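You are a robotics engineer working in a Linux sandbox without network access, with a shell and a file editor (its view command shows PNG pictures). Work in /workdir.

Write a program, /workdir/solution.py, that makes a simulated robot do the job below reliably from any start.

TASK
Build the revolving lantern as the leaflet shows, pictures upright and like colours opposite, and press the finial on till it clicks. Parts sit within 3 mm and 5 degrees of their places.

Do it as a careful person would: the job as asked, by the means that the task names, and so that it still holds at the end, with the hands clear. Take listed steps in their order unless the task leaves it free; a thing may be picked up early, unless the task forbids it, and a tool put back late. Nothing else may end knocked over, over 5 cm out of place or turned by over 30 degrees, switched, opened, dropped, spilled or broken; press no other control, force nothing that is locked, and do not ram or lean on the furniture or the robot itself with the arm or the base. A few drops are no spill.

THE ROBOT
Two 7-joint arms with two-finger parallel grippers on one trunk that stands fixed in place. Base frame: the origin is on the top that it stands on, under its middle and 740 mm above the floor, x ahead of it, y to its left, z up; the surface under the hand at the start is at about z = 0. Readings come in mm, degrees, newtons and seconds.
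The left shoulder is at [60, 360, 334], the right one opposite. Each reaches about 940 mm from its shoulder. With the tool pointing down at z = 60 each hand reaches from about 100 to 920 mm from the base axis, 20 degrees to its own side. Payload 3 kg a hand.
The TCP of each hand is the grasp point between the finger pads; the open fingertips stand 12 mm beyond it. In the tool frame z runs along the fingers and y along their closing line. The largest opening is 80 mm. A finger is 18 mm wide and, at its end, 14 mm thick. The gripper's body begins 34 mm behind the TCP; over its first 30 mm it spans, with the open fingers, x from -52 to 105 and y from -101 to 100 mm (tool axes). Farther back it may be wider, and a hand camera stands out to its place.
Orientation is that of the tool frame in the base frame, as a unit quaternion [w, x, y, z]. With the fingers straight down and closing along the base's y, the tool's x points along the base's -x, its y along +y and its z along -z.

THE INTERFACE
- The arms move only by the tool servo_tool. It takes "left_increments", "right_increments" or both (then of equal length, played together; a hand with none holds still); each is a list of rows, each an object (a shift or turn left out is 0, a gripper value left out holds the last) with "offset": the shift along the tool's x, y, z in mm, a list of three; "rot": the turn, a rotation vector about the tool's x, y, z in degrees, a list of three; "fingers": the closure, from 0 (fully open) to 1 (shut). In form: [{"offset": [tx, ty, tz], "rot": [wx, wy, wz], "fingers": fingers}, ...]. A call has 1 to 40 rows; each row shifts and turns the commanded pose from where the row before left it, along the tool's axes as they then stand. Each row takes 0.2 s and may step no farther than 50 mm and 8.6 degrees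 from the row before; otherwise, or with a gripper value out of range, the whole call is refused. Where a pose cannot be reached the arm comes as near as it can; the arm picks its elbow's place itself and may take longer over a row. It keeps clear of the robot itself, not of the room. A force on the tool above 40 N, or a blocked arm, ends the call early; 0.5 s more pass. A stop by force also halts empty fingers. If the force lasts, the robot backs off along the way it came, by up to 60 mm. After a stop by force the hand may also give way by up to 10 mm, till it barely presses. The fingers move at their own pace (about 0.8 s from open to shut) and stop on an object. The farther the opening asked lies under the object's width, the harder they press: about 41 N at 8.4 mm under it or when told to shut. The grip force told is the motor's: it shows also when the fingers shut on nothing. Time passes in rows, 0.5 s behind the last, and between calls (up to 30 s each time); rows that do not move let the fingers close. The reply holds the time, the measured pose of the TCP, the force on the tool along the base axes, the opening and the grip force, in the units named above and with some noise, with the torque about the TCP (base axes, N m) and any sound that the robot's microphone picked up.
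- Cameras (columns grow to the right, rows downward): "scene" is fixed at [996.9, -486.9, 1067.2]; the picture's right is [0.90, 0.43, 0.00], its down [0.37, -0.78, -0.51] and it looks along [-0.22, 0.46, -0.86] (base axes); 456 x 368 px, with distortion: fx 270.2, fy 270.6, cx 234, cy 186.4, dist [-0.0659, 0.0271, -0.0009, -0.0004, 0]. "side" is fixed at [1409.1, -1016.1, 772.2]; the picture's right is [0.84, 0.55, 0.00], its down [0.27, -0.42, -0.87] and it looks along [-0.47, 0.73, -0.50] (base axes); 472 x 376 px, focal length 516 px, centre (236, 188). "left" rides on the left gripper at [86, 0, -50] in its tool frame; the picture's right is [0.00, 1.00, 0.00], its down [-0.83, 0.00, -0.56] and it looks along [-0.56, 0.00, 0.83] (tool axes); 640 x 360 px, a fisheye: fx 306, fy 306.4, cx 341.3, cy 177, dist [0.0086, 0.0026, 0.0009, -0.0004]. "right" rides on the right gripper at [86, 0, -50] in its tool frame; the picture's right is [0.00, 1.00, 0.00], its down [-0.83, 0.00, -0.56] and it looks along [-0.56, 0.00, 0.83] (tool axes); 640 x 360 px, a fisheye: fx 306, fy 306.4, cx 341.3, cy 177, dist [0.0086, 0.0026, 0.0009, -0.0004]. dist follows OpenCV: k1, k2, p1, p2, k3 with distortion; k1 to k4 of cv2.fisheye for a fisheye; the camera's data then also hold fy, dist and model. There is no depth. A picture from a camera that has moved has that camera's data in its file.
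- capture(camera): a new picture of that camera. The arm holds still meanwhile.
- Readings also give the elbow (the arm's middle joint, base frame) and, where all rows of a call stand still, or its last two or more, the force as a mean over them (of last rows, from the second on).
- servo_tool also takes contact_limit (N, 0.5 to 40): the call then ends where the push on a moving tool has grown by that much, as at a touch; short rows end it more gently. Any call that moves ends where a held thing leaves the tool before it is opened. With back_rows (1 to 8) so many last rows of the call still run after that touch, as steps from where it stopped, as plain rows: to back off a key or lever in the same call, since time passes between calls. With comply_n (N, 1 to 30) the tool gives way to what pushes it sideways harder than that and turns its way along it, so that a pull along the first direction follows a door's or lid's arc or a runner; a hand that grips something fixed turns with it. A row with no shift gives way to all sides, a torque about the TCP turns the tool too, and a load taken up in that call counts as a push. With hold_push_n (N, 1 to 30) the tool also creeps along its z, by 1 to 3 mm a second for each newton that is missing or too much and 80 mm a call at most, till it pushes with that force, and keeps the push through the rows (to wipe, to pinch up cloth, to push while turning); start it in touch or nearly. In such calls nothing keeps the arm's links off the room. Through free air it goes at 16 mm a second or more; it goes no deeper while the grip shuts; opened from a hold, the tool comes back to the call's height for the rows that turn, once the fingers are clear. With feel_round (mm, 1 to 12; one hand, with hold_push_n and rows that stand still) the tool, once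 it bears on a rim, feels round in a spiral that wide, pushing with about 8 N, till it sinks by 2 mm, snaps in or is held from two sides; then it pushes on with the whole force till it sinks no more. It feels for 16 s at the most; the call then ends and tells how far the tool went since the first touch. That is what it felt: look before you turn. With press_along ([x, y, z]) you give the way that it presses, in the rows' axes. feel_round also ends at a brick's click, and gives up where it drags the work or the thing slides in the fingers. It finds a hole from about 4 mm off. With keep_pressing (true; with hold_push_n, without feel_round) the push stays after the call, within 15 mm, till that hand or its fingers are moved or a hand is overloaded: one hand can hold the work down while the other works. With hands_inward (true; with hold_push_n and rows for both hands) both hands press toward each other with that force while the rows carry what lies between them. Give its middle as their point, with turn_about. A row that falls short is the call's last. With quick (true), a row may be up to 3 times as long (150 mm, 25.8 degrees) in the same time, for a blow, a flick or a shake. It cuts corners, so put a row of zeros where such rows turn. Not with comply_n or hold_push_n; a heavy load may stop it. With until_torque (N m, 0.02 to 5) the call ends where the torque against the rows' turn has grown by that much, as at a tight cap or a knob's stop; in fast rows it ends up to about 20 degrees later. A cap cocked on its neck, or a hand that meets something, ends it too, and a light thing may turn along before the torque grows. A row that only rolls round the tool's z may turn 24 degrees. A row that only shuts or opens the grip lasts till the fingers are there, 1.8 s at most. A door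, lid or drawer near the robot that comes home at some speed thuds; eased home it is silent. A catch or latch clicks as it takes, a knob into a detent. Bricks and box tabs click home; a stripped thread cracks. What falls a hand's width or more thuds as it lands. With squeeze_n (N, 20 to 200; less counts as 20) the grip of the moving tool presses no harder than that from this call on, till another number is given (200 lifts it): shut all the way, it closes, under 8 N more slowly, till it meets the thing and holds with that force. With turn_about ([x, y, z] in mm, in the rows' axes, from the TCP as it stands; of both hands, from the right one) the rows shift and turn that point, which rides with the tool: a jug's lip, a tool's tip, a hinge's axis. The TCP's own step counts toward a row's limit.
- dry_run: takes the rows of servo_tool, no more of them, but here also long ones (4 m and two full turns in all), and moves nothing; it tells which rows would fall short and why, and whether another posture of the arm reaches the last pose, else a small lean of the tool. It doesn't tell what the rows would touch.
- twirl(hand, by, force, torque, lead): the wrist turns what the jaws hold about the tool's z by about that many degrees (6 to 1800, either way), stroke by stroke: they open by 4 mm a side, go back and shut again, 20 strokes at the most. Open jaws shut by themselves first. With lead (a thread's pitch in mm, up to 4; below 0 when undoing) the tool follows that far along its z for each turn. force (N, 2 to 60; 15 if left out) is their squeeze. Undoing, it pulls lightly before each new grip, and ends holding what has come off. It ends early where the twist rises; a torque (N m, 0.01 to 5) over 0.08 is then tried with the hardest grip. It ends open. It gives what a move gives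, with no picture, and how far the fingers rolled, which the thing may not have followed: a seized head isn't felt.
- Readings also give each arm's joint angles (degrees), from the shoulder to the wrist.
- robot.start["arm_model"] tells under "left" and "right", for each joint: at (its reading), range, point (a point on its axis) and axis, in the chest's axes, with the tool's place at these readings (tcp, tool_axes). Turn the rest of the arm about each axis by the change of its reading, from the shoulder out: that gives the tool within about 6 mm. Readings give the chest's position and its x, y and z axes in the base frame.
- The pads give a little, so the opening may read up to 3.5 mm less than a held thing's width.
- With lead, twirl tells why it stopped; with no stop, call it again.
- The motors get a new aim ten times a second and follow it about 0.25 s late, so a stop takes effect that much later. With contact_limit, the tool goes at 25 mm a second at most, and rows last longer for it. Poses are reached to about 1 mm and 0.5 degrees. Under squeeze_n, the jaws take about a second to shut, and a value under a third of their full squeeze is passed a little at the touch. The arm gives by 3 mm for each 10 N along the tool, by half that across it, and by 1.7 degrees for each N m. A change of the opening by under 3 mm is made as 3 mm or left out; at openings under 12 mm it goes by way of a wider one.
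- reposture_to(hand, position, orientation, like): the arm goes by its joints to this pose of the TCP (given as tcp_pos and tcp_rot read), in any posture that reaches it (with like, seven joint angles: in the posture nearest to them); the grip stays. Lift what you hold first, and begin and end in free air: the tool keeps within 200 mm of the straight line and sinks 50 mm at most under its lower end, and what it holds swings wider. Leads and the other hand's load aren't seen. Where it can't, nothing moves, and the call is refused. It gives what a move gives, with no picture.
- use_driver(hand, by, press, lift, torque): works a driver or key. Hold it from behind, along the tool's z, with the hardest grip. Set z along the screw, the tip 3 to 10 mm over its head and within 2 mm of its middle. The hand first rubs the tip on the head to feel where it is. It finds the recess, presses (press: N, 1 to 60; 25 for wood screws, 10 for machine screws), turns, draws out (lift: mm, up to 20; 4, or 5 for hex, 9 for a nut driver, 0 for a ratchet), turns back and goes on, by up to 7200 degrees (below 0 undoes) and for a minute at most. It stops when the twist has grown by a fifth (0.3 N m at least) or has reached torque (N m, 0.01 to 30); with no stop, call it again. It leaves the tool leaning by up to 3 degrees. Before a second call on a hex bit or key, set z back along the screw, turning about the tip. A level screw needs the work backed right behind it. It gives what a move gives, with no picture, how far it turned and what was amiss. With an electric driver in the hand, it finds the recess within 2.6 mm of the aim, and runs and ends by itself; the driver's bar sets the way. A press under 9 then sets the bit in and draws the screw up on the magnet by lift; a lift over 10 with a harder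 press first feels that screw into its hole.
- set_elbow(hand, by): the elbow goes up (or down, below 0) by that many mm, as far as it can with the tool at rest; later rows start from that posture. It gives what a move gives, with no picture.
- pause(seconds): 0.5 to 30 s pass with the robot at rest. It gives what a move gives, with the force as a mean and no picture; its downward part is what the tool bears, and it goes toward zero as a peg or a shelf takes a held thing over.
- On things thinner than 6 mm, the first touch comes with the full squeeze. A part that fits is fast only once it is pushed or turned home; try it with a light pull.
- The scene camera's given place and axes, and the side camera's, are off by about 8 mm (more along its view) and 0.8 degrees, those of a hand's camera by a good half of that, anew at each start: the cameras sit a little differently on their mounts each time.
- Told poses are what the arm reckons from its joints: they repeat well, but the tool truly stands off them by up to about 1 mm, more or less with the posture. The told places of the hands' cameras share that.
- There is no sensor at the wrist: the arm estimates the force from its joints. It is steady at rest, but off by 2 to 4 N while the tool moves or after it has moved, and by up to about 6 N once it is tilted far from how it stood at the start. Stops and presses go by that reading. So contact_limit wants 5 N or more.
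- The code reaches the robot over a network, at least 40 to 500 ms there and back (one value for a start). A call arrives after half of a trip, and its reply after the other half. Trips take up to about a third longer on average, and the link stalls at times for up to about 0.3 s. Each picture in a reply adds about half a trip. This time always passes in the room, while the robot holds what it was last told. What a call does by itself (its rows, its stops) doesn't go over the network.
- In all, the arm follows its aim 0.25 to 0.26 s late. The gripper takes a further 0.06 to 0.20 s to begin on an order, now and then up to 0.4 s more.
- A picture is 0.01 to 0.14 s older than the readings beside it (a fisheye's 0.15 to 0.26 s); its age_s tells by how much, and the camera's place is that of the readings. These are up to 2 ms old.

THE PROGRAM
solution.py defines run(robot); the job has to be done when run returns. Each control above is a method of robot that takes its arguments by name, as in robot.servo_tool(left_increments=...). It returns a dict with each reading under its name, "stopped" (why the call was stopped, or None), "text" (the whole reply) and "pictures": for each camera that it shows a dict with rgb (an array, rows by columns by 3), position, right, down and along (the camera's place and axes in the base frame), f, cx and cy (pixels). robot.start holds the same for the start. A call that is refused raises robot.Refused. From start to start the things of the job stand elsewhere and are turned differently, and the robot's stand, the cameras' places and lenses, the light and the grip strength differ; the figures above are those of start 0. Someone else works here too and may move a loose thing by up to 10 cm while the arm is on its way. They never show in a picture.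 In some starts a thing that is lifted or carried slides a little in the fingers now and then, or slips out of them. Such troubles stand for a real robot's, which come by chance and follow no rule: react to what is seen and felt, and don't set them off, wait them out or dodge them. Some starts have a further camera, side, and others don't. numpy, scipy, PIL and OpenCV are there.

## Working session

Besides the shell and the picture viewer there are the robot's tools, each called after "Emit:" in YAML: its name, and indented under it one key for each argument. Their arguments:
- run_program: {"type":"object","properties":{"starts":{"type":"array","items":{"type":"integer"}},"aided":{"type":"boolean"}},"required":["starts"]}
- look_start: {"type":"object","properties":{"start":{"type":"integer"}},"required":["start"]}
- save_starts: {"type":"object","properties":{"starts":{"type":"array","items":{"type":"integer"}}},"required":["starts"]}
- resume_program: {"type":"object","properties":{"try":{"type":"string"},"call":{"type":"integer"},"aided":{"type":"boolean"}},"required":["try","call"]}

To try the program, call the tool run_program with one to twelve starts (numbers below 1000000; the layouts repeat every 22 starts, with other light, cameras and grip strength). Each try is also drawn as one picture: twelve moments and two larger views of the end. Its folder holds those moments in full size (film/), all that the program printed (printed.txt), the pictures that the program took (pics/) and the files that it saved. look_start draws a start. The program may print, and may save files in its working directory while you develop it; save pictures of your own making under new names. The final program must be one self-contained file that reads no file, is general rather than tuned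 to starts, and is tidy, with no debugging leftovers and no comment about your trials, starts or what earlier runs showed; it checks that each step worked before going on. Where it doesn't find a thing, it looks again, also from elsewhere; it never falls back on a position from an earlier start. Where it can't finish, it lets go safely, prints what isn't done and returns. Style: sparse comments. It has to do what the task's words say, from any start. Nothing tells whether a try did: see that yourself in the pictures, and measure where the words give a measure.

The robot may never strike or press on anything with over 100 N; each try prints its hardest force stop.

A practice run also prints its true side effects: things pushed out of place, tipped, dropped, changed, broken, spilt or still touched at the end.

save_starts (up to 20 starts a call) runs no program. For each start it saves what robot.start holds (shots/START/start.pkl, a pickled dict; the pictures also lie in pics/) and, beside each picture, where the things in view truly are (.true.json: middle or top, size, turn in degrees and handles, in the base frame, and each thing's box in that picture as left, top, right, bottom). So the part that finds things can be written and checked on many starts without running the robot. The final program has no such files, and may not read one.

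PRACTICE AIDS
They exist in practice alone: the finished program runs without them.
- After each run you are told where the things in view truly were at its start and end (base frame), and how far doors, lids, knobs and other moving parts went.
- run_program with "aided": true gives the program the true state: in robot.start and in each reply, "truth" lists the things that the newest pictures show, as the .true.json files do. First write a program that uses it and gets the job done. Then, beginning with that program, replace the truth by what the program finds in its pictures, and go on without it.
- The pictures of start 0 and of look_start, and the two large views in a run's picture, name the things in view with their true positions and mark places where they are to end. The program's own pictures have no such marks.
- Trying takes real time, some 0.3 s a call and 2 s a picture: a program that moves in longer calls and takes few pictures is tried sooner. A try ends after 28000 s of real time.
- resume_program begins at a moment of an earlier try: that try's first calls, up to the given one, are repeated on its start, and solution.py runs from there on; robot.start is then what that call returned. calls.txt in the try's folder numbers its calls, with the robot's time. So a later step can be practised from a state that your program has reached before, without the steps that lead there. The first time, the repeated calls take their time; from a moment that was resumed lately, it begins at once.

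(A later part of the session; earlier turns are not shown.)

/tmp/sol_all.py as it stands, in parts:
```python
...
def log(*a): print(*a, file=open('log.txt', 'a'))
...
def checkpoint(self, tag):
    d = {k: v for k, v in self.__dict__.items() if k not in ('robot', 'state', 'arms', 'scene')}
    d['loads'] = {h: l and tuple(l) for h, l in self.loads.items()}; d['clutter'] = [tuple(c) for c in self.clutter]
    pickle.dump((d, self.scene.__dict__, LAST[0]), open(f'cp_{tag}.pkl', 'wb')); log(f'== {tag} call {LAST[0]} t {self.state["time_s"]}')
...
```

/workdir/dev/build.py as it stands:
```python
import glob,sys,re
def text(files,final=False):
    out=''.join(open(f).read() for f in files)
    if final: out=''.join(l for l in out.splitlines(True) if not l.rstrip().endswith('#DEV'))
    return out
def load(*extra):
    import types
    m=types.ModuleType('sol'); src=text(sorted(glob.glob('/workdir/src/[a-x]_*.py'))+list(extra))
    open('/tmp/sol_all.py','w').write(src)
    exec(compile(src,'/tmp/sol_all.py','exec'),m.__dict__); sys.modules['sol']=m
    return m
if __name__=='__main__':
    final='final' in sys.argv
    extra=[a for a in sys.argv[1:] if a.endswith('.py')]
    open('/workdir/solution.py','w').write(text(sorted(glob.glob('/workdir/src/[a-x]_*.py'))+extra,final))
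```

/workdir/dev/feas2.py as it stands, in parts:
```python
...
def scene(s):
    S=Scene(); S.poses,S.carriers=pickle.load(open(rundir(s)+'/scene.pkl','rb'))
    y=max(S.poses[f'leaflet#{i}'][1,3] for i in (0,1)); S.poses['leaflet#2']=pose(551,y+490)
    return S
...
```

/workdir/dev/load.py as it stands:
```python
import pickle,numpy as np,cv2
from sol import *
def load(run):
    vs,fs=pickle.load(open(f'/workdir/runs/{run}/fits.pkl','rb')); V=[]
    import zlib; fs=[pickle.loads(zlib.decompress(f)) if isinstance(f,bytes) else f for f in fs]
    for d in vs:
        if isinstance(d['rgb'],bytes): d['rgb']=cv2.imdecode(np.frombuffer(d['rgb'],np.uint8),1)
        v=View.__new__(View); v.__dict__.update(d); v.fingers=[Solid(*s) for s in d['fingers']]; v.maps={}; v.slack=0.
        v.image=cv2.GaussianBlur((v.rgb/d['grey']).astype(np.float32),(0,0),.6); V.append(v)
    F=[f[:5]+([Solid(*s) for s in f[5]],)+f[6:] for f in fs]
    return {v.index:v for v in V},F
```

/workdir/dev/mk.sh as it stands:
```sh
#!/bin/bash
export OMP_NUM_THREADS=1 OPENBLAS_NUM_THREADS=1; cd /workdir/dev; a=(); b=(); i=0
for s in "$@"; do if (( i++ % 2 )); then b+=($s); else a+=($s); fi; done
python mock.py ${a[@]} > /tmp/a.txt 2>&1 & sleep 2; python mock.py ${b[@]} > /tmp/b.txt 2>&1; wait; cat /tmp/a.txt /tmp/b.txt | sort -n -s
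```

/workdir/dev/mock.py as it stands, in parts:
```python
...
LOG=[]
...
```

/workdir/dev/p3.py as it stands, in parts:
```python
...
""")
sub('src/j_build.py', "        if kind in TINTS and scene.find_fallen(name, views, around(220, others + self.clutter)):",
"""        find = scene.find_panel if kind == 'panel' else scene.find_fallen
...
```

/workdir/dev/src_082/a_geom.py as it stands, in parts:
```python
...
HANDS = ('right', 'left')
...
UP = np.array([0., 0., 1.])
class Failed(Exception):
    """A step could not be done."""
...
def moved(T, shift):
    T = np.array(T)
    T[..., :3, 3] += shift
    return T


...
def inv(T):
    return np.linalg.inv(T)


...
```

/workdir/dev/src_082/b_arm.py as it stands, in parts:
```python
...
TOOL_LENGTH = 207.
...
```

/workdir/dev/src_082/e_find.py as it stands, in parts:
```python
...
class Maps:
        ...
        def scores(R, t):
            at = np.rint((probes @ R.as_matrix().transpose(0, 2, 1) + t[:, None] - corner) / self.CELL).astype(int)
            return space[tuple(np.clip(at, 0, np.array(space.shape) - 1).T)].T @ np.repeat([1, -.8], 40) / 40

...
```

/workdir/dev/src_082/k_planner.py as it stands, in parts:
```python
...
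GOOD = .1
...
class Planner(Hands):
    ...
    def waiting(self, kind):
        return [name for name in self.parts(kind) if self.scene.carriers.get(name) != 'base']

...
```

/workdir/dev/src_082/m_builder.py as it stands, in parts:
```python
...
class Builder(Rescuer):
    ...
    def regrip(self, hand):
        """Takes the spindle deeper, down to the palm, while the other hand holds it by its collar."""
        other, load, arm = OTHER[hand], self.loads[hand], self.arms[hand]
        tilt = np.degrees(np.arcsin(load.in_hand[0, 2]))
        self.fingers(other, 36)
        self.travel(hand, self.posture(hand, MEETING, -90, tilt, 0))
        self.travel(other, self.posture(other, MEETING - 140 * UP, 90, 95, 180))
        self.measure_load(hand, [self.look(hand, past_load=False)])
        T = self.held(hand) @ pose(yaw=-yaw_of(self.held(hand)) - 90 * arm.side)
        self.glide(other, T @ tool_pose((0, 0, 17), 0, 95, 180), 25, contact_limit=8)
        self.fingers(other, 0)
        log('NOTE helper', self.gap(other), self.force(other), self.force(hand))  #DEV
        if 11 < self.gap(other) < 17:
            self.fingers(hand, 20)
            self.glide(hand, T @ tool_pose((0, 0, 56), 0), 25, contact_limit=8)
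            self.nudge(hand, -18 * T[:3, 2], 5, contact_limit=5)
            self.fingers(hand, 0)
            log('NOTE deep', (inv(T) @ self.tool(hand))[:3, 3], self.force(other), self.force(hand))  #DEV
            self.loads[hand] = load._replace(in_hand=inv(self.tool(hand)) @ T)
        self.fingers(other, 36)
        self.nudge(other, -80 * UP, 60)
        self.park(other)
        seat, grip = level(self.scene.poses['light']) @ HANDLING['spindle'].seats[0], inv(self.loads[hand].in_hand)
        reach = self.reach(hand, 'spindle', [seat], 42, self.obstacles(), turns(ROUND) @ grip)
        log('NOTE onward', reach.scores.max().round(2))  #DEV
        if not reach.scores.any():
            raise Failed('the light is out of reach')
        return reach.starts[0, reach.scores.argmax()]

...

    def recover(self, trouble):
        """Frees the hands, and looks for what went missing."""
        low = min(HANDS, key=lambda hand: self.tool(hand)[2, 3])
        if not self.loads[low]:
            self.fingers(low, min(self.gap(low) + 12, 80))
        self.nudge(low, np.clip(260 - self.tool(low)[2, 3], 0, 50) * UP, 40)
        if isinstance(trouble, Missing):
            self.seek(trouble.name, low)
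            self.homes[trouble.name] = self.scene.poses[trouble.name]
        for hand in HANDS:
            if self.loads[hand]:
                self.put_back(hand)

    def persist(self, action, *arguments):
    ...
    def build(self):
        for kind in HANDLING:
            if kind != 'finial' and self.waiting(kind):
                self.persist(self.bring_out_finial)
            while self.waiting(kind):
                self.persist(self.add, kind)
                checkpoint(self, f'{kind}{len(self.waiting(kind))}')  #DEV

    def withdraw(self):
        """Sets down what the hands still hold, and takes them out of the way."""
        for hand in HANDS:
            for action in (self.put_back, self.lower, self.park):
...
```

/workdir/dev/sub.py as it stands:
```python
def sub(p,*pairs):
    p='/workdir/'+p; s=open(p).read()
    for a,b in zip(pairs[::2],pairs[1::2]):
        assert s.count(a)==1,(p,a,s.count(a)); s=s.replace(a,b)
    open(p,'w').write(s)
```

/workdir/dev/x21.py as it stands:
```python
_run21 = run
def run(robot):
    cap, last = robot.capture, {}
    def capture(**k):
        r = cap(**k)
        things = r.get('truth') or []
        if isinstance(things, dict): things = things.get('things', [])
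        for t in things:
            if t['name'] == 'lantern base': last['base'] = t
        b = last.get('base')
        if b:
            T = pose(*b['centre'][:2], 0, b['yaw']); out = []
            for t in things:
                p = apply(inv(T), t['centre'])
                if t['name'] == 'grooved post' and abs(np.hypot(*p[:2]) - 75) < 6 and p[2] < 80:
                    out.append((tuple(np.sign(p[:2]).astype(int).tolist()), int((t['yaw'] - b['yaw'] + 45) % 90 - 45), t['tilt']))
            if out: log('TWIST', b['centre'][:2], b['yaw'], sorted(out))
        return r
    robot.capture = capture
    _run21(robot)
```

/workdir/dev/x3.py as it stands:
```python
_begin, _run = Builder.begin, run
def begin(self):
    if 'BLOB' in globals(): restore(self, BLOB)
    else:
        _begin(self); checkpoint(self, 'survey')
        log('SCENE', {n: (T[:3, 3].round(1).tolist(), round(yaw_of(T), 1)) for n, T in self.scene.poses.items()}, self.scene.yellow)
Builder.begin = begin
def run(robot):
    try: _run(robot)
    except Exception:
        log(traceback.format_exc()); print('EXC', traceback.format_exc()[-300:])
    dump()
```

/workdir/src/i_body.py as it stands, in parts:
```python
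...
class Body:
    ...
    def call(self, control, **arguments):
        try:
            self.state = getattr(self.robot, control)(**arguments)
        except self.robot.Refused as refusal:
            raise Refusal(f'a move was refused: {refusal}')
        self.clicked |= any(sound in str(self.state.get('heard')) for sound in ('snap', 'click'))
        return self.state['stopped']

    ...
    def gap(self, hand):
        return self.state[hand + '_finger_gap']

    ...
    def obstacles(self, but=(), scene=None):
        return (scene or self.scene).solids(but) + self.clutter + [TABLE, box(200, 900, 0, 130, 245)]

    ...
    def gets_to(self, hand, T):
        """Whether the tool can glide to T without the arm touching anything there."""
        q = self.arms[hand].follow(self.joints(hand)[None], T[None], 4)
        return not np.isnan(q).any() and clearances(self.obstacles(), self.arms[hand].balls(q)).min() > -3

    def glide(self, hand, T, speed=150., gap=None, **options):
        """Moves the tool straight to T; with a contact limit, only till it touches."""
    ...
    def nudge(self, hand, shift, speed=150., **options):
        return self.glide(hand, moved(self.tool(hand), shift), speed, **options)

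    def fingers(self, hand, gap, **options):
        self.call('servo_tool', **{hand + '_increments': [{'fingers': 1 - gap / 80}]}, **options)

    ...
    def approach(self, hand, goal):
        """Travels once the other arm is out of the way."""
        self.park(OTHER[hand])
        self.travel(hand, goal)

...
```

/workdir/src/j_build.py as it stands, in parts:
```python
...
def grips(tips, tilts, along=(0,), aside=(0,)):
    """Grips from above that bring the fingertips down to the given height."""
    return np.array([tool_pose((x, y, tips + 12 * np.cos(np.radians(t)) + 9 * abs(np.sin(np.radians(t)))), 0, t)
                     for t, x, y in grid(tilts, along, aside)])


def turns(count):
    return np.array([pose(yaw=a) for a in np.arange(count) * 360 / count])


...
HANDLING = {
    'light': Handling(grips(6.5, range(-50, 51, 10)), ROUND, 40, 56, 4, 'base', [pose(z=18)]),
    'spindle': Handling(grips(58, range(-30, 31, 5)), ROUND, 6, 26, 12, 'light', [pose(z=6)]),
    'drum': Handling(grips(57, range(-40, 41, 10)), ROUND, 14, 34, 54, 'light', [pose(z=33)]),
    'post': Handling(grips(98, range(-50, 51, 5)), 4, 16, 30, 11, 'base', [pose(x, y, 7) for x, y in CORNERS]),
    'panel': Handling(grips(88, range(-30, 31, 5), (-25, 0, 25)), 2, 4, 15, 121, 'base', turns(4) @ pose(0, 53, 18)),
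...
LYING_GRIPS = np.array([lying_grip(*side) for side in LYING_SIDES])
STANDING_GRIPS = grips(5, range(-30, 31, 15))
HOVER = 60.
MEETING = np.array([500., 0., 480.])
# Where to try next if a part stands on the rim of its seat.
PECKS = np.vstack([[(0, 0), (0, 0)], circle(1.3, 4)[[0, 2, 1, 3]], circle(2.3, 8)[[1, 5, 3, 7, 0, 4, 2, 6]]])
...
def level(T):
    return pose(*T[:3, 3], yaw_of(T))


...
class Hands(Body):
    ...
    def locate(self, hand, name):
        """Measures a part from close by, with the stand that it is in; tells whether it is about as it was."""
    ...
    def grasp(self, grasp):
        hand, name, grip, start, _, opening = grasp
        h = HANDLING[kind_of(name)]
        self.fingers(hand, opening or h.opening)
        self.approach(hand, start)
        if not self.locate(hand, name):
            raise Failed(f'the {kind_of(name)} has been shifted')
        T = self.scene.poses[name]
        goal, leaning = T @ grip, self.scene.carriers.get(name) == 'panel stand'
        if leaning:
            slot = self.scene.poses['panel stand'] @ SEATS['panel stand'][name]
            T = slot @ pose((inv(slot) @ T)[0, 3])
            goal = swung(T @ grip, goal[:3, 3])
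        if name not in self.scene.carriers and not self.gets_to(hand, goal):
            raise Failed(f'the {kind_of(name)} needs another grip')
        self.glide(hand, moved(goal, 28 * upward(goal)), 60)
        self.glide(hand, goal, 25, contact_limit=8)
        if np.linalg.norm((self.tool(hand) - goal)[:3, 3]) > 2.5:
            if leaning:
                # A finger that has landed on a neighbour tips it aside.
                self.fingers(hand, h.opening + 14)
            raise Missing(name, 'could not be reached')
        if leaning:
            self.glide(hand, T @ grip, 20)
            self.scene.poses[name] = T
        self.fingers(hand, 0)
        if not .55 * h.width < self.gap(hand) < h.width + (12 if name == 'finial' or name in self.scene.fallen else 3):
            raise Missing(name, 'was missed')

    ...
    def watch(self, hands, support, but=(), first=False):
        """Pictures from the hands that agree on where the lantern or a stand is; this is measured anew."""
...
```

View /workdir/runs/083_start162/film.png

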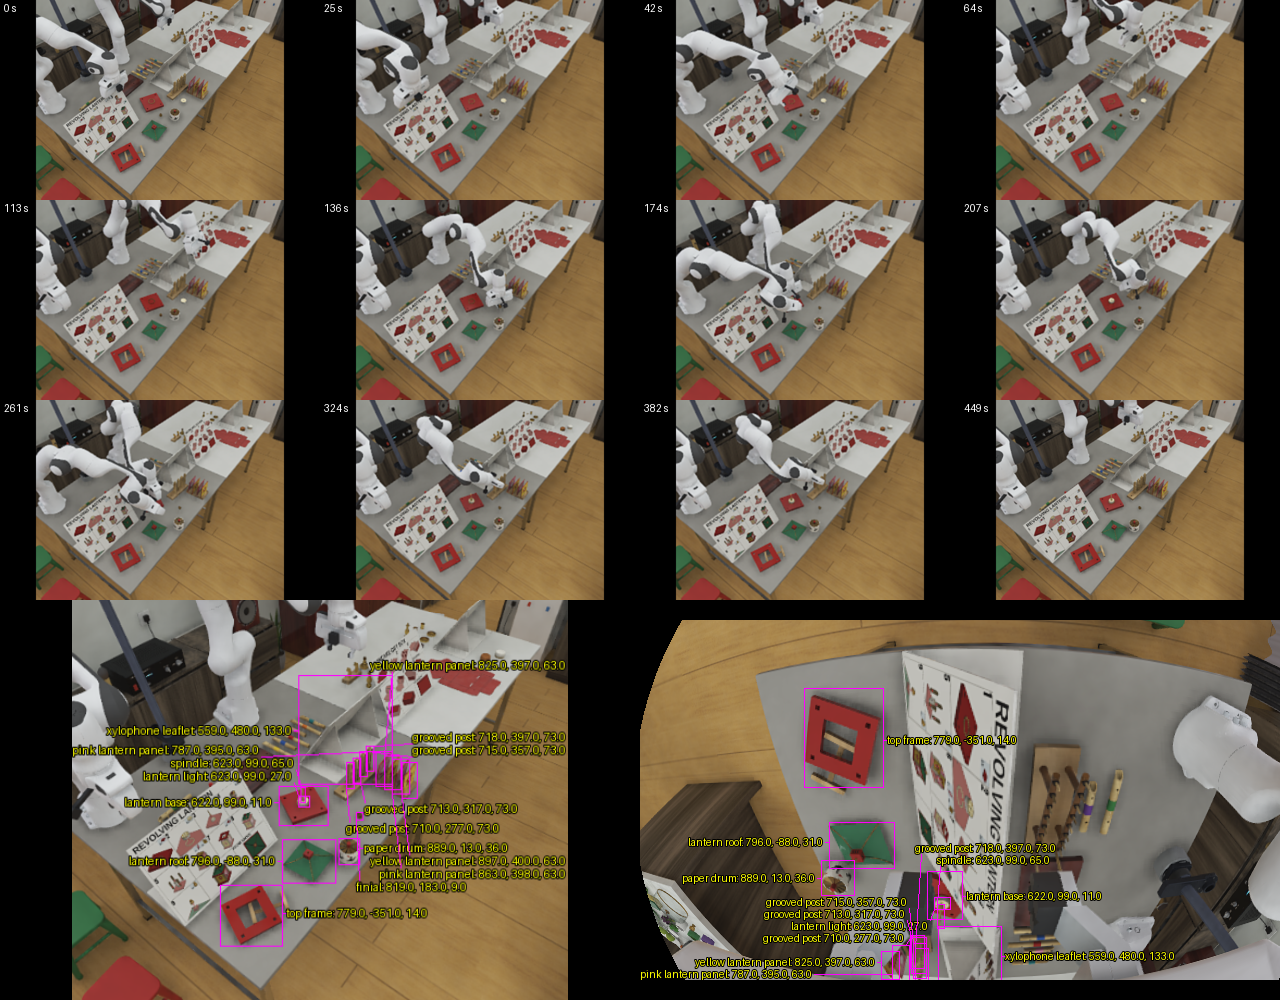

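```bash
cd /workdir && sed -n '311,452p' runs/083_start154/log.txt | cut -c1-170 | grep -vE "repos|^ROUTE|^  view|^  fit" | tail -22; echo; sed -n '587,740p' runs/083_start154/log.txt | cut -c1-170 | grep -vE "repos|^ROUTE|^  view|^  fit" | tail -22; grep -n "spindle" runs/083_start154/log.txt | sed -n '1,200p' | awk -F: '$1>430 && $1<452' | cut -c1-170
```

```text
  [175 275.4] servo r  p[500.   -0.6 342.3] F[-2.5  0.2  1.4] M[-0.3   0.07 -0.39] g35.8  
NOTE onward 0.97
NOTE witness 0.44 [ 208.21 -208.21  170.  ]
  [181 287.9] pause r  p[ 683.7 -147.4  218.7] F[1.2 1.  0. ] M[-0.26 -0.01  0.02] g35.8  
  [184 290.6] servo l  p[571.2  36.1  91.1] F[ 0.5  2.  -0.4] M[-0.4   0.06  0.16] g6.1  
  [185 291.6] pause l  p[571.1  36.2  91.3] F[ 0.4  1.9 -0.4] M[-0.39  0.05  0.17] g6.1  
  [188 294.2] servo l  p[571.2  36.3  84.7] F[ 0.2  2.7 -0.6] M[-0.39  0.1   0.21] g6.1  
  [189 295.9] servo l {'contact_limit': 7} p[571.1  35.1  71.2] F[-1.1  2.7  4.9] M[-0.3   0.06  0.06] g6.1  
  [190 297.0] pause l  p[571.2  35.1  71.2] F[-0.7  2.7  4.9] M[-0.31  0.04  0.07] g6.1  
   SHORT spindle 0.6933131737065992 [ 0.14 -0.81]
  [193 299.8] servo l  p[572.4  34.8  71.3] F[-0.9  2.1  7.7] M[-0.39 -0.07  0.08] g14.1  
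  [194 301.4] pause l  p[572.4  34.8  71.3] F[-0.9  2.1  7.6] M[-0.38 -0.07  0.07] g14.1  
  [195 307.5] servo l  p[570.3  35.2  77.1] F[ 0.3  0.2 -1.7] M[-0.23  0.03  0.06] g14.1  
  [196 308.7] servo l  p[570.3  35.2  77. ] F[ 0.1  0.2 -1.7] M[-0.23  0.01  0.07] g25.9  
  [197 310.1] servo l  p[570.4  35.7 121.4] F[-1.4  2.2 -2.4] M[-0.36 -0.21  0.17] g25.9  
  [198 311.2] pause l  p[570.2  35.3 121.8] F[-0.8  2.  -2. ] M[-0.31 -0.09  0.08] g25.9  
   CHECK 0.77 [0.29 4.19 3.58] 8.462335118429596
TROUBLE the spindle does not sit right
  [201 313.3] servo l  p[570.3  35.3 121.8] F[-0.9  2.1 -2. ] M[-0.32 -0.1   0.08] g38.1  
  [202 315.2] servo l  p[570.7  35.9 170.9] F[ 0.   1.5 -0.1] M[-0.38  0.08  0.14] g38.1  
SALVAGE spindle 0.857 ('left', 26, 0, array([   0.,    0.,   72.,  132., -101.,   23.]))
  [203 316.5] servo l  p[570.7  35.7 170.8] F[0.  1.5 0. ] M[-0.38  0.07  0.14] g25.9  

  [274 413.1] servo r  p[499.3  -1.2 343.9] F[-1.7  1.3 -0.1] M[ 0.05 -0.12 -0.17] g35.5  
NOTE onward 0.97
NOTE witness 0.44 [ 208.21 -208.21  170.  ]
  [280 424.1] pause r  p[ 683.6 -147.6  218.8] F[-0.9 -0.1  0.6] M[-0.28 -0.23 -0.18] g35.5  
  [283 426.7] servo l  p[569.8  36.   90.6] F[1.3 1.4 0.1] M[-0.16  0.11  0.14] g6.1  
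  [284 427.7] pause l  p[569.6  36.1  90.7] F[ 1.2  1.  -0.3] M[-0.1   0.22  0.18] g6.1  
  [287 429.9] servo l  p[569.9  36.   85.5] F[1.1 0.2 0.1] M[-0.17  0.07  0.13] g6.1  
  [288 431.1] servo l {'contact_limit': 7} p[570.3  35.9  85.2] F[0.5 0.4 0.8] M[-0.19  0.1   0.07] g6.1 stopped in row 3 (left hand): the force on the tool changed by as
  [289 431.9] servo l  p[570.4  35.9  85.1] F[0.4 0.8 2.7] M[-0.18  0.1   0.08] g6.1  
  [290 432.9] pause l  p[570.4  35.9  85.1] F[0.5 0.7 2.5] M[-0.19  0.1   0.08] g6.1  
   SHORT spindle 15.020592148081676 [ 0.37 -0.17]
  [293 434.7] servo l  p[569.7  37.   83.5] F[0.9 0.3 0. ] M[-0.19  0.1   0.13] g6.1  
  [294 436.6] servo l {'contact_limit': 7} p[569.9  36.2  71.2] F[0.2 0.4 0.5] M[-0.24  0.04  0.27] g6.1 stopped in row 6 (left hand): the force on the tool changed by as
  [295 437.4] servo l  p[570.1  36.1  71.1] F[0.  0.5 2. ] M[-0.24  0.05  0.27] g6.1  
  [296 438.4] pause l  p[570.1  36.1  71.1] F[0.2 0.3 2.1] M[-0.24  0.04  0.27] g6.1  
   SHORT spindle 0.836927860261568 [ 0.09 -0.45]
  [299 440.9] servo l  p[571.2  35.1  71.1] F[0.1 1.  7.3] M[-0.3  -0.05  0.2 ] g14.1  
  [300 442.4] pause l  p[571.2  35.1  71.1] F[-0.1  1.   7.5] M[-0.31 -0.06  0.19] g14.1  
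  [301 448.6] servo l  p[569.6  35.5  78.5] F[-0.6  1.6  0.4] M[-0.28  0.    0.07] g14.1  
  [302 449.6] servo l  p[570.   35.6  78.4] F[-0.6  1.3  0.5] M[-0.3  -0.01  0.14] g25.9  
  [303 451.1] servo l  p[569.5  35.9 123.2] F[-0.9  1.4 -0.4] M[-0.3  -0.18  0.12] g25.9  
  [304 452.1] pause l  p[569.7  36.  122.9] F[-0.8  1.4 -0.2] M[-0.31 -0.17  0.13] g25.9  
441:  fit 182 spindle v[41, 42] share 0.36 d[-0.01  1.95  0.01 -0.11  0.09  0.  ] at [569.33  37.34  23.76] yaw 61.3 lean 0.1
442:  fit 183 spindle v[41, 42] share 0.74 d[ 0.05  4.34  1.97  8.23 -1.53  0.  ] at [567.37  38.45  26.71] yaw 61.2 lean 8.4
443:  fit 184 spindle v[41, 42] share 0.77 d[ 0.45  4.9  -1.36  8.28 -1.76  0.  ] at [567.52  38.68  27.33] yaw 61.1 lean 8.5
444:  fit 185 spindle v[41, 42] share 0.70 d[ 0.59  5.25 -4.27  8.15 -1.77  0.  ] at [567.71  38.6   28.38] yaw 61.1 lean 8.3
445:  fit 186 spindle v[41, 42] share 0.45 d[ 0.05  4.6  -0.73  7.83 -1.34  0.  ] at [568.44  37.56  35.89] yaw 61.2 lean 7.9
447:  fit 187 spindle v[41, 42] share 0.78 d[-0.12  0.02 -0.19  0.2  -0.31 -0.01] at [567.42  38.84  27.17] yaw 61.1 lean 8.7
448:TROUBLE the spindle does not sit right
451:SALVAGE spindle 0.857 ('left', 26, 0, array([   0.,    0.,   72.,  132., -101.,   23.]))
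```

```bash
cd /workdir && ls runs/083_start154/pics | sed -n '36,60p' | tr '\n' ' '; cat dev/fv.py | head -30
```

```text
093_right.png 098_right.json 098_right.png 106_right.json 106_right.png 116_right.json 116_right.png 117_left.json 117_left.png 120_right.json 120_right.png 121_left.json 121_left.png 126_right.json 126_right.png 127_left.json 127_left.png 131_right.json 131_right.png 132_left.json 132_left.png 143_left.json 143_left.png 157_left.json 157_left.png import build,sys
build.load()
from load import *
from meas import sheet
def draw(v,kind,T,others,scale=3,pad=12,reach=3,full=False,raw=False):
    im=cv2.resize(v.rgb[:,:,::-1],None,fx=scale,fy=scale,interpolation=cv2.INTER_CUBIC)
    P,px,n,pa=visible_outline(v,placed(T,LOOKS[kind] if isinstance(kind,str) else [Solid(*s) for s in kind]),others)
    if len(P) and not raw:
        off,sure=trace(v,px,n,pa,reach)
        for p,o,s in zip(px,off,sure):
            c=(0,255,0) if s>.4 and abs(o)<1 else (0,255,255) if s>.4 else (255,0,255)
            cv2.circle(im,tuple(np.rint(((p+.5)*scale-.5)*4).astype(int)),4,c,-1,cv2.LINE_AA,2)
    if not full:
        if not len(P): px=v.project(T[:3,3])[None]
        a=np.maximum(px.min(0)-pad,0)*scale; b=(px.max(0)+pad)*scale
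        im=im[int(a[1]):int(b[1]),int(a[0]):int(b[0])]
    return np.ascontiguousarray(im[::-1,::-1])
if __name__=='__main__':
    V,F=load(sys.argv[1]); ims=[]; scale=3
    for a in sys.argv[2:]:
        if a[0]=='x': scale=float(a[1:]); continue
        if a[0]=='v': im=np.ascontiguousarray(cv2.resize(V[int(a[1:])].rgb[::-1,::-1,::-1],None,fx=scale,fy=scale,interpolation=cv2.INTER_CUBIC))
        else:
            f=F[int(a.rstrip('ro'))]; im=draw(V[f[0][0 if 'o' in a else -1]],f[1] if f[1] in SHAPES else f[8],f[3],f[5],scale,raw=a[-1]=='r')
        cv2.putText(im,a,(3,14),0,.5,(255,0,0),2); ims.append(im)
    sheet(ims,W=1600)
```

```bash
cd /workdir/dev && cat meas.py | grep -n "def sheet" -A12 | head -20; python - <<'E'
import cv2,glob,numpy as np
fs=sorted(glob.glob('/workdir/runs/083_start154/pics/*_right.png'))
print([f[-13:] for f in fs if 180<int(f[-13:-10])<215 or 290<int(f[-13:-10])<310])
sel=[f for f in fs if int(f[-13:-10]) in range(190,203) or int(f[-13:-10]) in range(304,309)]
ims=[cv2.resize(cv2.imread(f)[::-1,::-1][60:300,150:450],None,fx=1.8,fy=1.8,interpolation=cv2.INTER_CUBIC) for f in sel]
cv2.imwrite('/workdir/view/sp.png',np.hstack(ims)); print(sel)
E
```

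```text
25:def sheet(ims,fn='/workdir/view/v.png',W=1900):
26-    rows=[[]];w=0
27-    for im in ims:
28-        if w+im.shape[1]>W and rows[-1]: rows.append([]);w=0
29-        rows[-1].append(im);w+=im.shape[1]
30-    Wm=max(sum(i.shape[1] for i in r) for r in rows); out=[]
31-    for r in rows:
32-        h=max(i.shape[0] for i in r); a=np.zeros((h,Wm,3),np.uint8);x=0
33-        for i in r: a[:i.shape[0],x:x+i.shape[1]]=i;x+=i.shape[1]
34-        out.append(a)
35-    cv2.imwrite(fn,np.vstack(out))
['214_right.png']Traceback (most recent call last):
  File "<stdin>", line 6, in <module>
    return _nx.concatenate(arrs, 1, dtype=dtype, casting=casting)
           ~~~~~~~~~~~~~~~^^^^^^^^^^^^^^^^^^^^^^^^^^^^^^^^^^^^^^^
ValueError: need at least one array to concatenate
```

View /workdir/view/sp.png

```text
The path /workdir/view/sp.png does not exist. Please provide a valid path.
```

```bash
cd /workdir/dev && grep -n "spindle v" ../runs/083_start154/log.txt | sed -n '1,400p' | awk -F: '$1>405 && $1<440' | cut -c1-130 | tail -3; python fv.py 083_start154 x4 187r 187 187o 178r 2>&1 | tail -3
```

```text
426:  fit 176 spindle v[39, 40] share 0.78 d[ 0.19  0.02  4.06  0.03 -0.09 -0.  ] at [571.55  35.21  24.75] yaw 61.2 lean 0.4
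427:  fit 177 spindle v[39, 40] share 0.56 d[-1.09  0.06  1.18  0.03 -1.16  0.  ] at [570.63  33.46  31.64] yaw 61.2 lean 1.5
428:  fit 178 spindle v[39, 40] share 0.44 d[-0.95 -0.01  1.59  0.02 -1.25 -0.  ] at [570.66  33.64  35.23] yaw 61.2 lean 1.6
```

View /workdir/view/v.png

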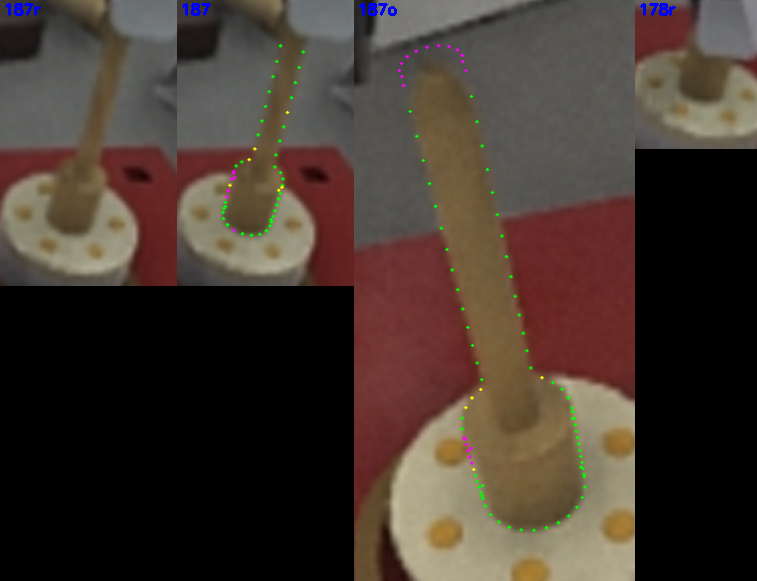

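```bash
cd /workdir && PYTHONPATH=dev python - <<'E'
from sub import sub
sub('src/j_build.py', """        self.approach(hand, start)
        if not self.locate(hand, name):""", """        self.approach(hand, start)
        planned = self.scene.poses[name] @ grip
        if not self.locate(hand, name):""",
"""        if name not in self.scene.carriers and not self.gets_to(hand, goal):""",
"""        if np.linalg.norm((goal - planned) @ [0, 0, -TOOL_LENGTH, 1]) > 15 and not self.gets_to(hand, goal):""",
"""STANDING_GRIPS = grips(5, range(-30, 31, 15))
""", """STANDING_GRIPS = grips(5, range(-30, 31, 15))
PEG_TILTS = np.arange(-30, 31, 10)
PEG_GRIPS = turns(4) @ grips(122.5, PEG_TILTS)[:, None]
""")
sub('src/m_builder.py', """    def recover(self, trouble):""", """    def square(self, seat):
        \"\"\"The panels twist a post in its hole as they go in; a pinch on its peg turns it back.\"\"\"
        options, opening = [], HANDLING['post'].opening
        for hand in HANDS:
            reach = self.reach(hand, 'post', [level(self.scene.poses['base']) @ seat], HOVER, self.obstacles(), PEG_GRIPS)
            options += zip(reach.scores[0] * np.exp(-(PEG_TILTS / 25)**2), [hand] * len(PEG_TILTS), reach.grips[0], reach.starts[0])
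        score, hand, grip, start = max(options, key=lambda option: option[0])
        log('SQUARE', hand, round(score, 2), round(np.degrees(np.arcsin(-inv(grip)[0, 2]))), seat[:2, 3])  #DEV
        if score < GOOD / 3:
            return
        self.fingers(hand, opening)
        self.approach(hand, start)
        self.watch([hand], 'base')
        goal = level(self.scene.poses['base']) @ seat @ grip
        self.glide(hand, moved(goal, 15 * UP), 60)
        self.glide(hand, goal, 15, contact_limit=8)
        self.fingers(hand, 0, squeeze_n=20)
        pinched = 4 < self.gap(hand) < 11
        self.fingers(hand, opening, squeeze_n=200)
        self.nudge(hand, HOVER * UP, 60)
        if not pinched:
            raise Failed('the peg of a post was missed')

    def recover(self, trouble):""",
"""            while self.waiting(kind):
                self.persist(self.add, kind)
                checkpoint(self, f'{kind}{len(self.waiting(kind))}')  #DEV
""", """            while self.waiting(kind):
                self.persist(self.add, kind)
                checkpoint(self, f'{kind}{len(self.waiting(kind))}')  #DEV
            if kind == 'panel':
                for seat in HANDLING['post'].seats:
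                    self.persist(self.square, seat)
""")
E
grep -n squeeze src/*.py | cut -c1-120; cat dev/res.py; cat dev/x18.py
```

```text
src/l_rescue.py:38:        # A post is best squared up in its stand first, and a panel is best not squeezed in between t
src/m_builder.py:201:        self.fingers(hand, 0, squeeze_n=20)
src/m_builder.py:203:        self.fingers(hand, opening, squeeze_n=200)
# usage: res.py RUN TAG xfile [call]  -> solution.py that restores the checkpoint
import sys,pickle,zlib,base64,build,glob
run,tag,x=sys.argv[1:4]
d,sc,n=pickle.load(open(f'/workdir/runs/{run}/cp_{tag}.pkl','rb'))
if len(sys.argv)>4: n=int(sys.argv[4])
blob=base64.b64encode(zlib.compress(pickle.dumps((d,sc,n)))).decode()
open('/workdir/solution.py','w').write(build.text(sorted(glob.glob('/workdir/src/[a-x]_*.py'))+['/workdir/dev/hooks.py']+['/workdir/dev/'+f for f in x.split(',')])+f'\nBLOB = {blob!r}\n')
print('try',run,'call',n)
_add = Builder.add
def add(self, kind):
    if kind in STOP: raise Lost('the test is over')
    return _add(self, kind)
Builder.add = add
STOP = ('drum',)
```

```bash
cd /workdir && PYTHONPATH=dev python - <<'E'
from sub import sub
sub('src/m_builder.py', "self.fingers(hand, 0, squeeze_n=20)", "self.fingers(hand, 0)", "self.fingers(hand, opening, squeeze_n=200)", "self.fingers(hand, opening)",
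"""            if kind == 'panel':
                for seat in HANDLING['post'].seats:
                    self.persist(self.square, seat)
""", """            for seat in HANDLING['post'].seats if kind == 'panel' else ():
                try:
                    self.persist(self.square, seat)
                except Failed as failure:
                    print(f'A post may be twisted, since {failure}.')
""")
sub('src/i_body.py', """    def fingers(self, hand, gap, **options):
        self.call('servo_tool', **{hand + '_increments': [{'fingers': 1 - gap / 80}]}, **options)""",
"""    def fingers(self, hand, gap):
        self.call('servo_tool', **{hand + '_increments': [{'fingers': 1 - gap / 80}]})""")
E
grep -n "self.fingers(" src/*.py | grep "=" | grep -v "for\|if" ; cat dev/mock.py | head -70
```

```text
# kinematic dry run of the whole plan, no pictures
import build,sys
build.load('/workdir/dev/hooks.py')
from data import *
import sol,time
from feas2 import scene
LOG=[]
sol.log=lambda *a: LOG.append(' '.join(map(str,a)))
sol.checkpoint=lambda *a: None
def clutter(s):
    fn=rundir(s)+'/clutter.pkl'
    if not os.path.exists(fn): pickle.dump([tuple(c) for c in Maps(survey(s),scene(s).solids(),(500,920),(-560,560)).clutter()],open(fn,'wb'))
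    return [Solid(*c) for c in pickle.load(open(fn,'rb'))]
class Rob:
    class Refused(Exception): pass
class Mock(Builder):
    def __init__(self,s):
        r=Rob(); r.start=pickle.load(open(f'/workdir/shots/{s%22}/start.pkl','rb')); super().__init__(r); self.scene=scene(s%22)
        if s>=22:
            g=np.random.default_rng(s)
            for _ in range(200):
                n=LOOSE[g.integers(8)]; d=np.r_[g.uniform(-70,70,2),0]; T=moved(self.scene.poses[n],d)
                b=cover(solids_of(n,T))
                if 480<b[:,0].min() and b[:,0].max()<925 and clearances(self.scene.solids([n]+self.scene.riders(n)),b).min()>12: self.scene.move(n,T); LOG.append(f'MOVED {n} {d}'); break
        self.q={h:self.posture(h,*PARKING) for h in HANDS}; self.g=dict.fromkeys(HANDS,80.); self.homes=dict(self.scene.poses)
        P=sorted(self.parts('panel'),key=lambda n:self.scene.poses[n][0,3]); self.scene.yellow={P[1],P[3]}; self.n=0; self.clutter=clutter(s%22); self.room=(99,)
    def tool(self,h): return self.arms[h].frames(self.q[h])[0,7]
    def joints(self,h): return self.q[h]
    def gap(self,h): return self.g[h]
    def call(self,control,**k):
        self.n+=1
        if control=='reposture_to': self.q[k['hand']]=self.arms[k['hand']].from_readings(k['like'])
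    def glide(self,h,T,*a,**k):
        self.n+=1; q=self.arms[h].follow(self.q[h][None],T[None],6)[0]
        if np.isnan(q[0]): LOG.append(f'SHORTFALL {h} {T[:3,3]}'); raise Failed('falls short')
        self.q[h]=q; c=clearances(self.scene.solids(),self.arms[h].balls(q)).min(); self.room=min(self.room,(round(float(c)),LOG[-1][:18]))
    def fingers(self,h,g,**k): self.g[h]=g or (14 if self.loads[OTHER[h]] else HANDLING[kind_of(self.target)].width)
    def grasp(self,g): self.target=g.name; super().grasp(g)
    def locate(self,*a): return True
    def look(self,*a,**k): pass
    def measure_load(self,*a): pass
    def force(self,h): return 0
    def seek(self,*a): pass
    def check(self,*a): pass
    def watch(self,*a,**k): pass
    def press(self,*a): self.clicked=True
    def sight(self,h,*a,**k): return self.loads[h[0]].in_hand
if __name__=='__main__':
  for s in map(int,sys.argv[1:]):
    LOG.clear(); b=Mock(s); t=time.time(); end='ok'
    try: b.build(); b.withdraw()
    except Failed as e: end=f'FAILED {e}'
    open(f'/tmp/mock{s}.txt','w').write('\n'.join(LOG))
    out=[]
    for l in LOG:
        w=l.split()
        if w[0]=='JOB': out.append(f'{w[1][:2]}{w[2][0]}{w[6]}:{w[4].lstrip("0")}')
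        elif w[0] in('DRAG','STROKE','TROUBLE','SHORTFALL','MOVED'): out.append('<'+' '.join(w if w[0]!='STROKE' else [w[0],w[2][:4]]+w[-4:])[:60]+'>')
        elif w[0]=='RAKE': out.append(f'<RAKE {w[1]} {float(w[2]):.2f}>')
        elif w[:2]==['NOTE','witness']: out.append('w'+w[2].lstrip('0'))
        elif w[0]=='ROUTE' and (w[2]!='25' or int(w[3])>3): out.append(f'[m{w[2]}/{w[3]}]')
        elif w[0]=='carry': out.append(f'<c{w[2][0]}{w[3]}>')
        elif w[0]=='FINIAL': out.append(f'F{w[1][1:]}/{w[2][1:]}')
    print(s,end,b.room,f'{time.time()-t:.0f}s',' '.join(out),flush=True)
```

```bash
cd /workdir && PYTHONPATH=dev python - <<'E'
from sub import sub
sub('dev/mock.py', "self.g[h]=g or (14 if", "self.g[h]=g or (8 if LOG and self.waiting('frame') and not self.waiting('panel') and self.target.startswith('panel') else 14 if",
"        elif w[0]=='RAKE':", "        elif w[0]=='SQUARE': out.append(f'Q{w[1][0]}{w[3]}:{w[2]}')\n        elif w[0]=='RAKE':")
E
python dev/build.py dev/hooks.py dev/x3.py dev/x21.py; bash dev/mk.sh 0 3 | cut -c1-900
```

```text
0 ok (7, 'NOTE deep [ 0.  0.') 67s <RAKE finial 0.05> <STROKE 0.15 [-57.96 -15.53 0. ]> w.4 F.92/.95 lil30:.56 w.37 F.93/.95 spl-15:.79 w.43 F.93/.95 drl0:.96 w.86 F.93/.95 pol0:.85 [m25/6] w.26 pol10:.89 [m25/4] [m25/4] w.41 pol0:.95 [m25/5] [m25/4] w.63 pol-5:.95 w.55 F.93/.95 <DRAG panel stand panel#1 left [24. 4. 0.] 0.052 0.0 0.95> <DRAG base post#2 right [39. 9. 0.] 0.311 0.068 0.96> F.92/.94 pal-10:.57 [m25/4] w.32 pal15:.81 [m25/4] w.38 pal5:.89 w.54 pal10:.88 w.24 Qr10:0.8 Ql0:0.97 Ql0:0.98 Ql0:0.99 F.92/.94 frr0:.92 w.3 F.94/.96 ror0:.97 w.3 <cr69> fir65:.8 w.25
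3 ok (14, 'ROUTE right 25 3') 69s F.8/.54 <cl24> [m25/4] lir10:.89 w.46 F.99/.94 spr25:.84 w.32 F.99/.93 drl-10:.58 w.84 F.92/.9 <DRAG post stand post#0 left [36. 2. 0.] 0.508 0.0 0.9> pol5:.96 [m25/4] w.32 pol5:.97 w.33 pol5:.95 [m25/4] w.49 pol0:.98 w.54 F.95/.94 <DRAG panel stand panel#2 left [-40. 0. -0.] 0.311 0.001 0.97> pal0:.63 [m25/4] w.33 pal-10:.7 [m25/4] w.77 pal0:.92 w.29 pal0:.89 w.26 Ql0:1.0 Ql0:0.99 Qr0:0.97 Qr0:0.98 F.94/.93 frr0:.97 w.35 F.94/.94 ror-10:.86 w.38 <cr22> <cl21> [m25/4] fir65:.69 w.36
```

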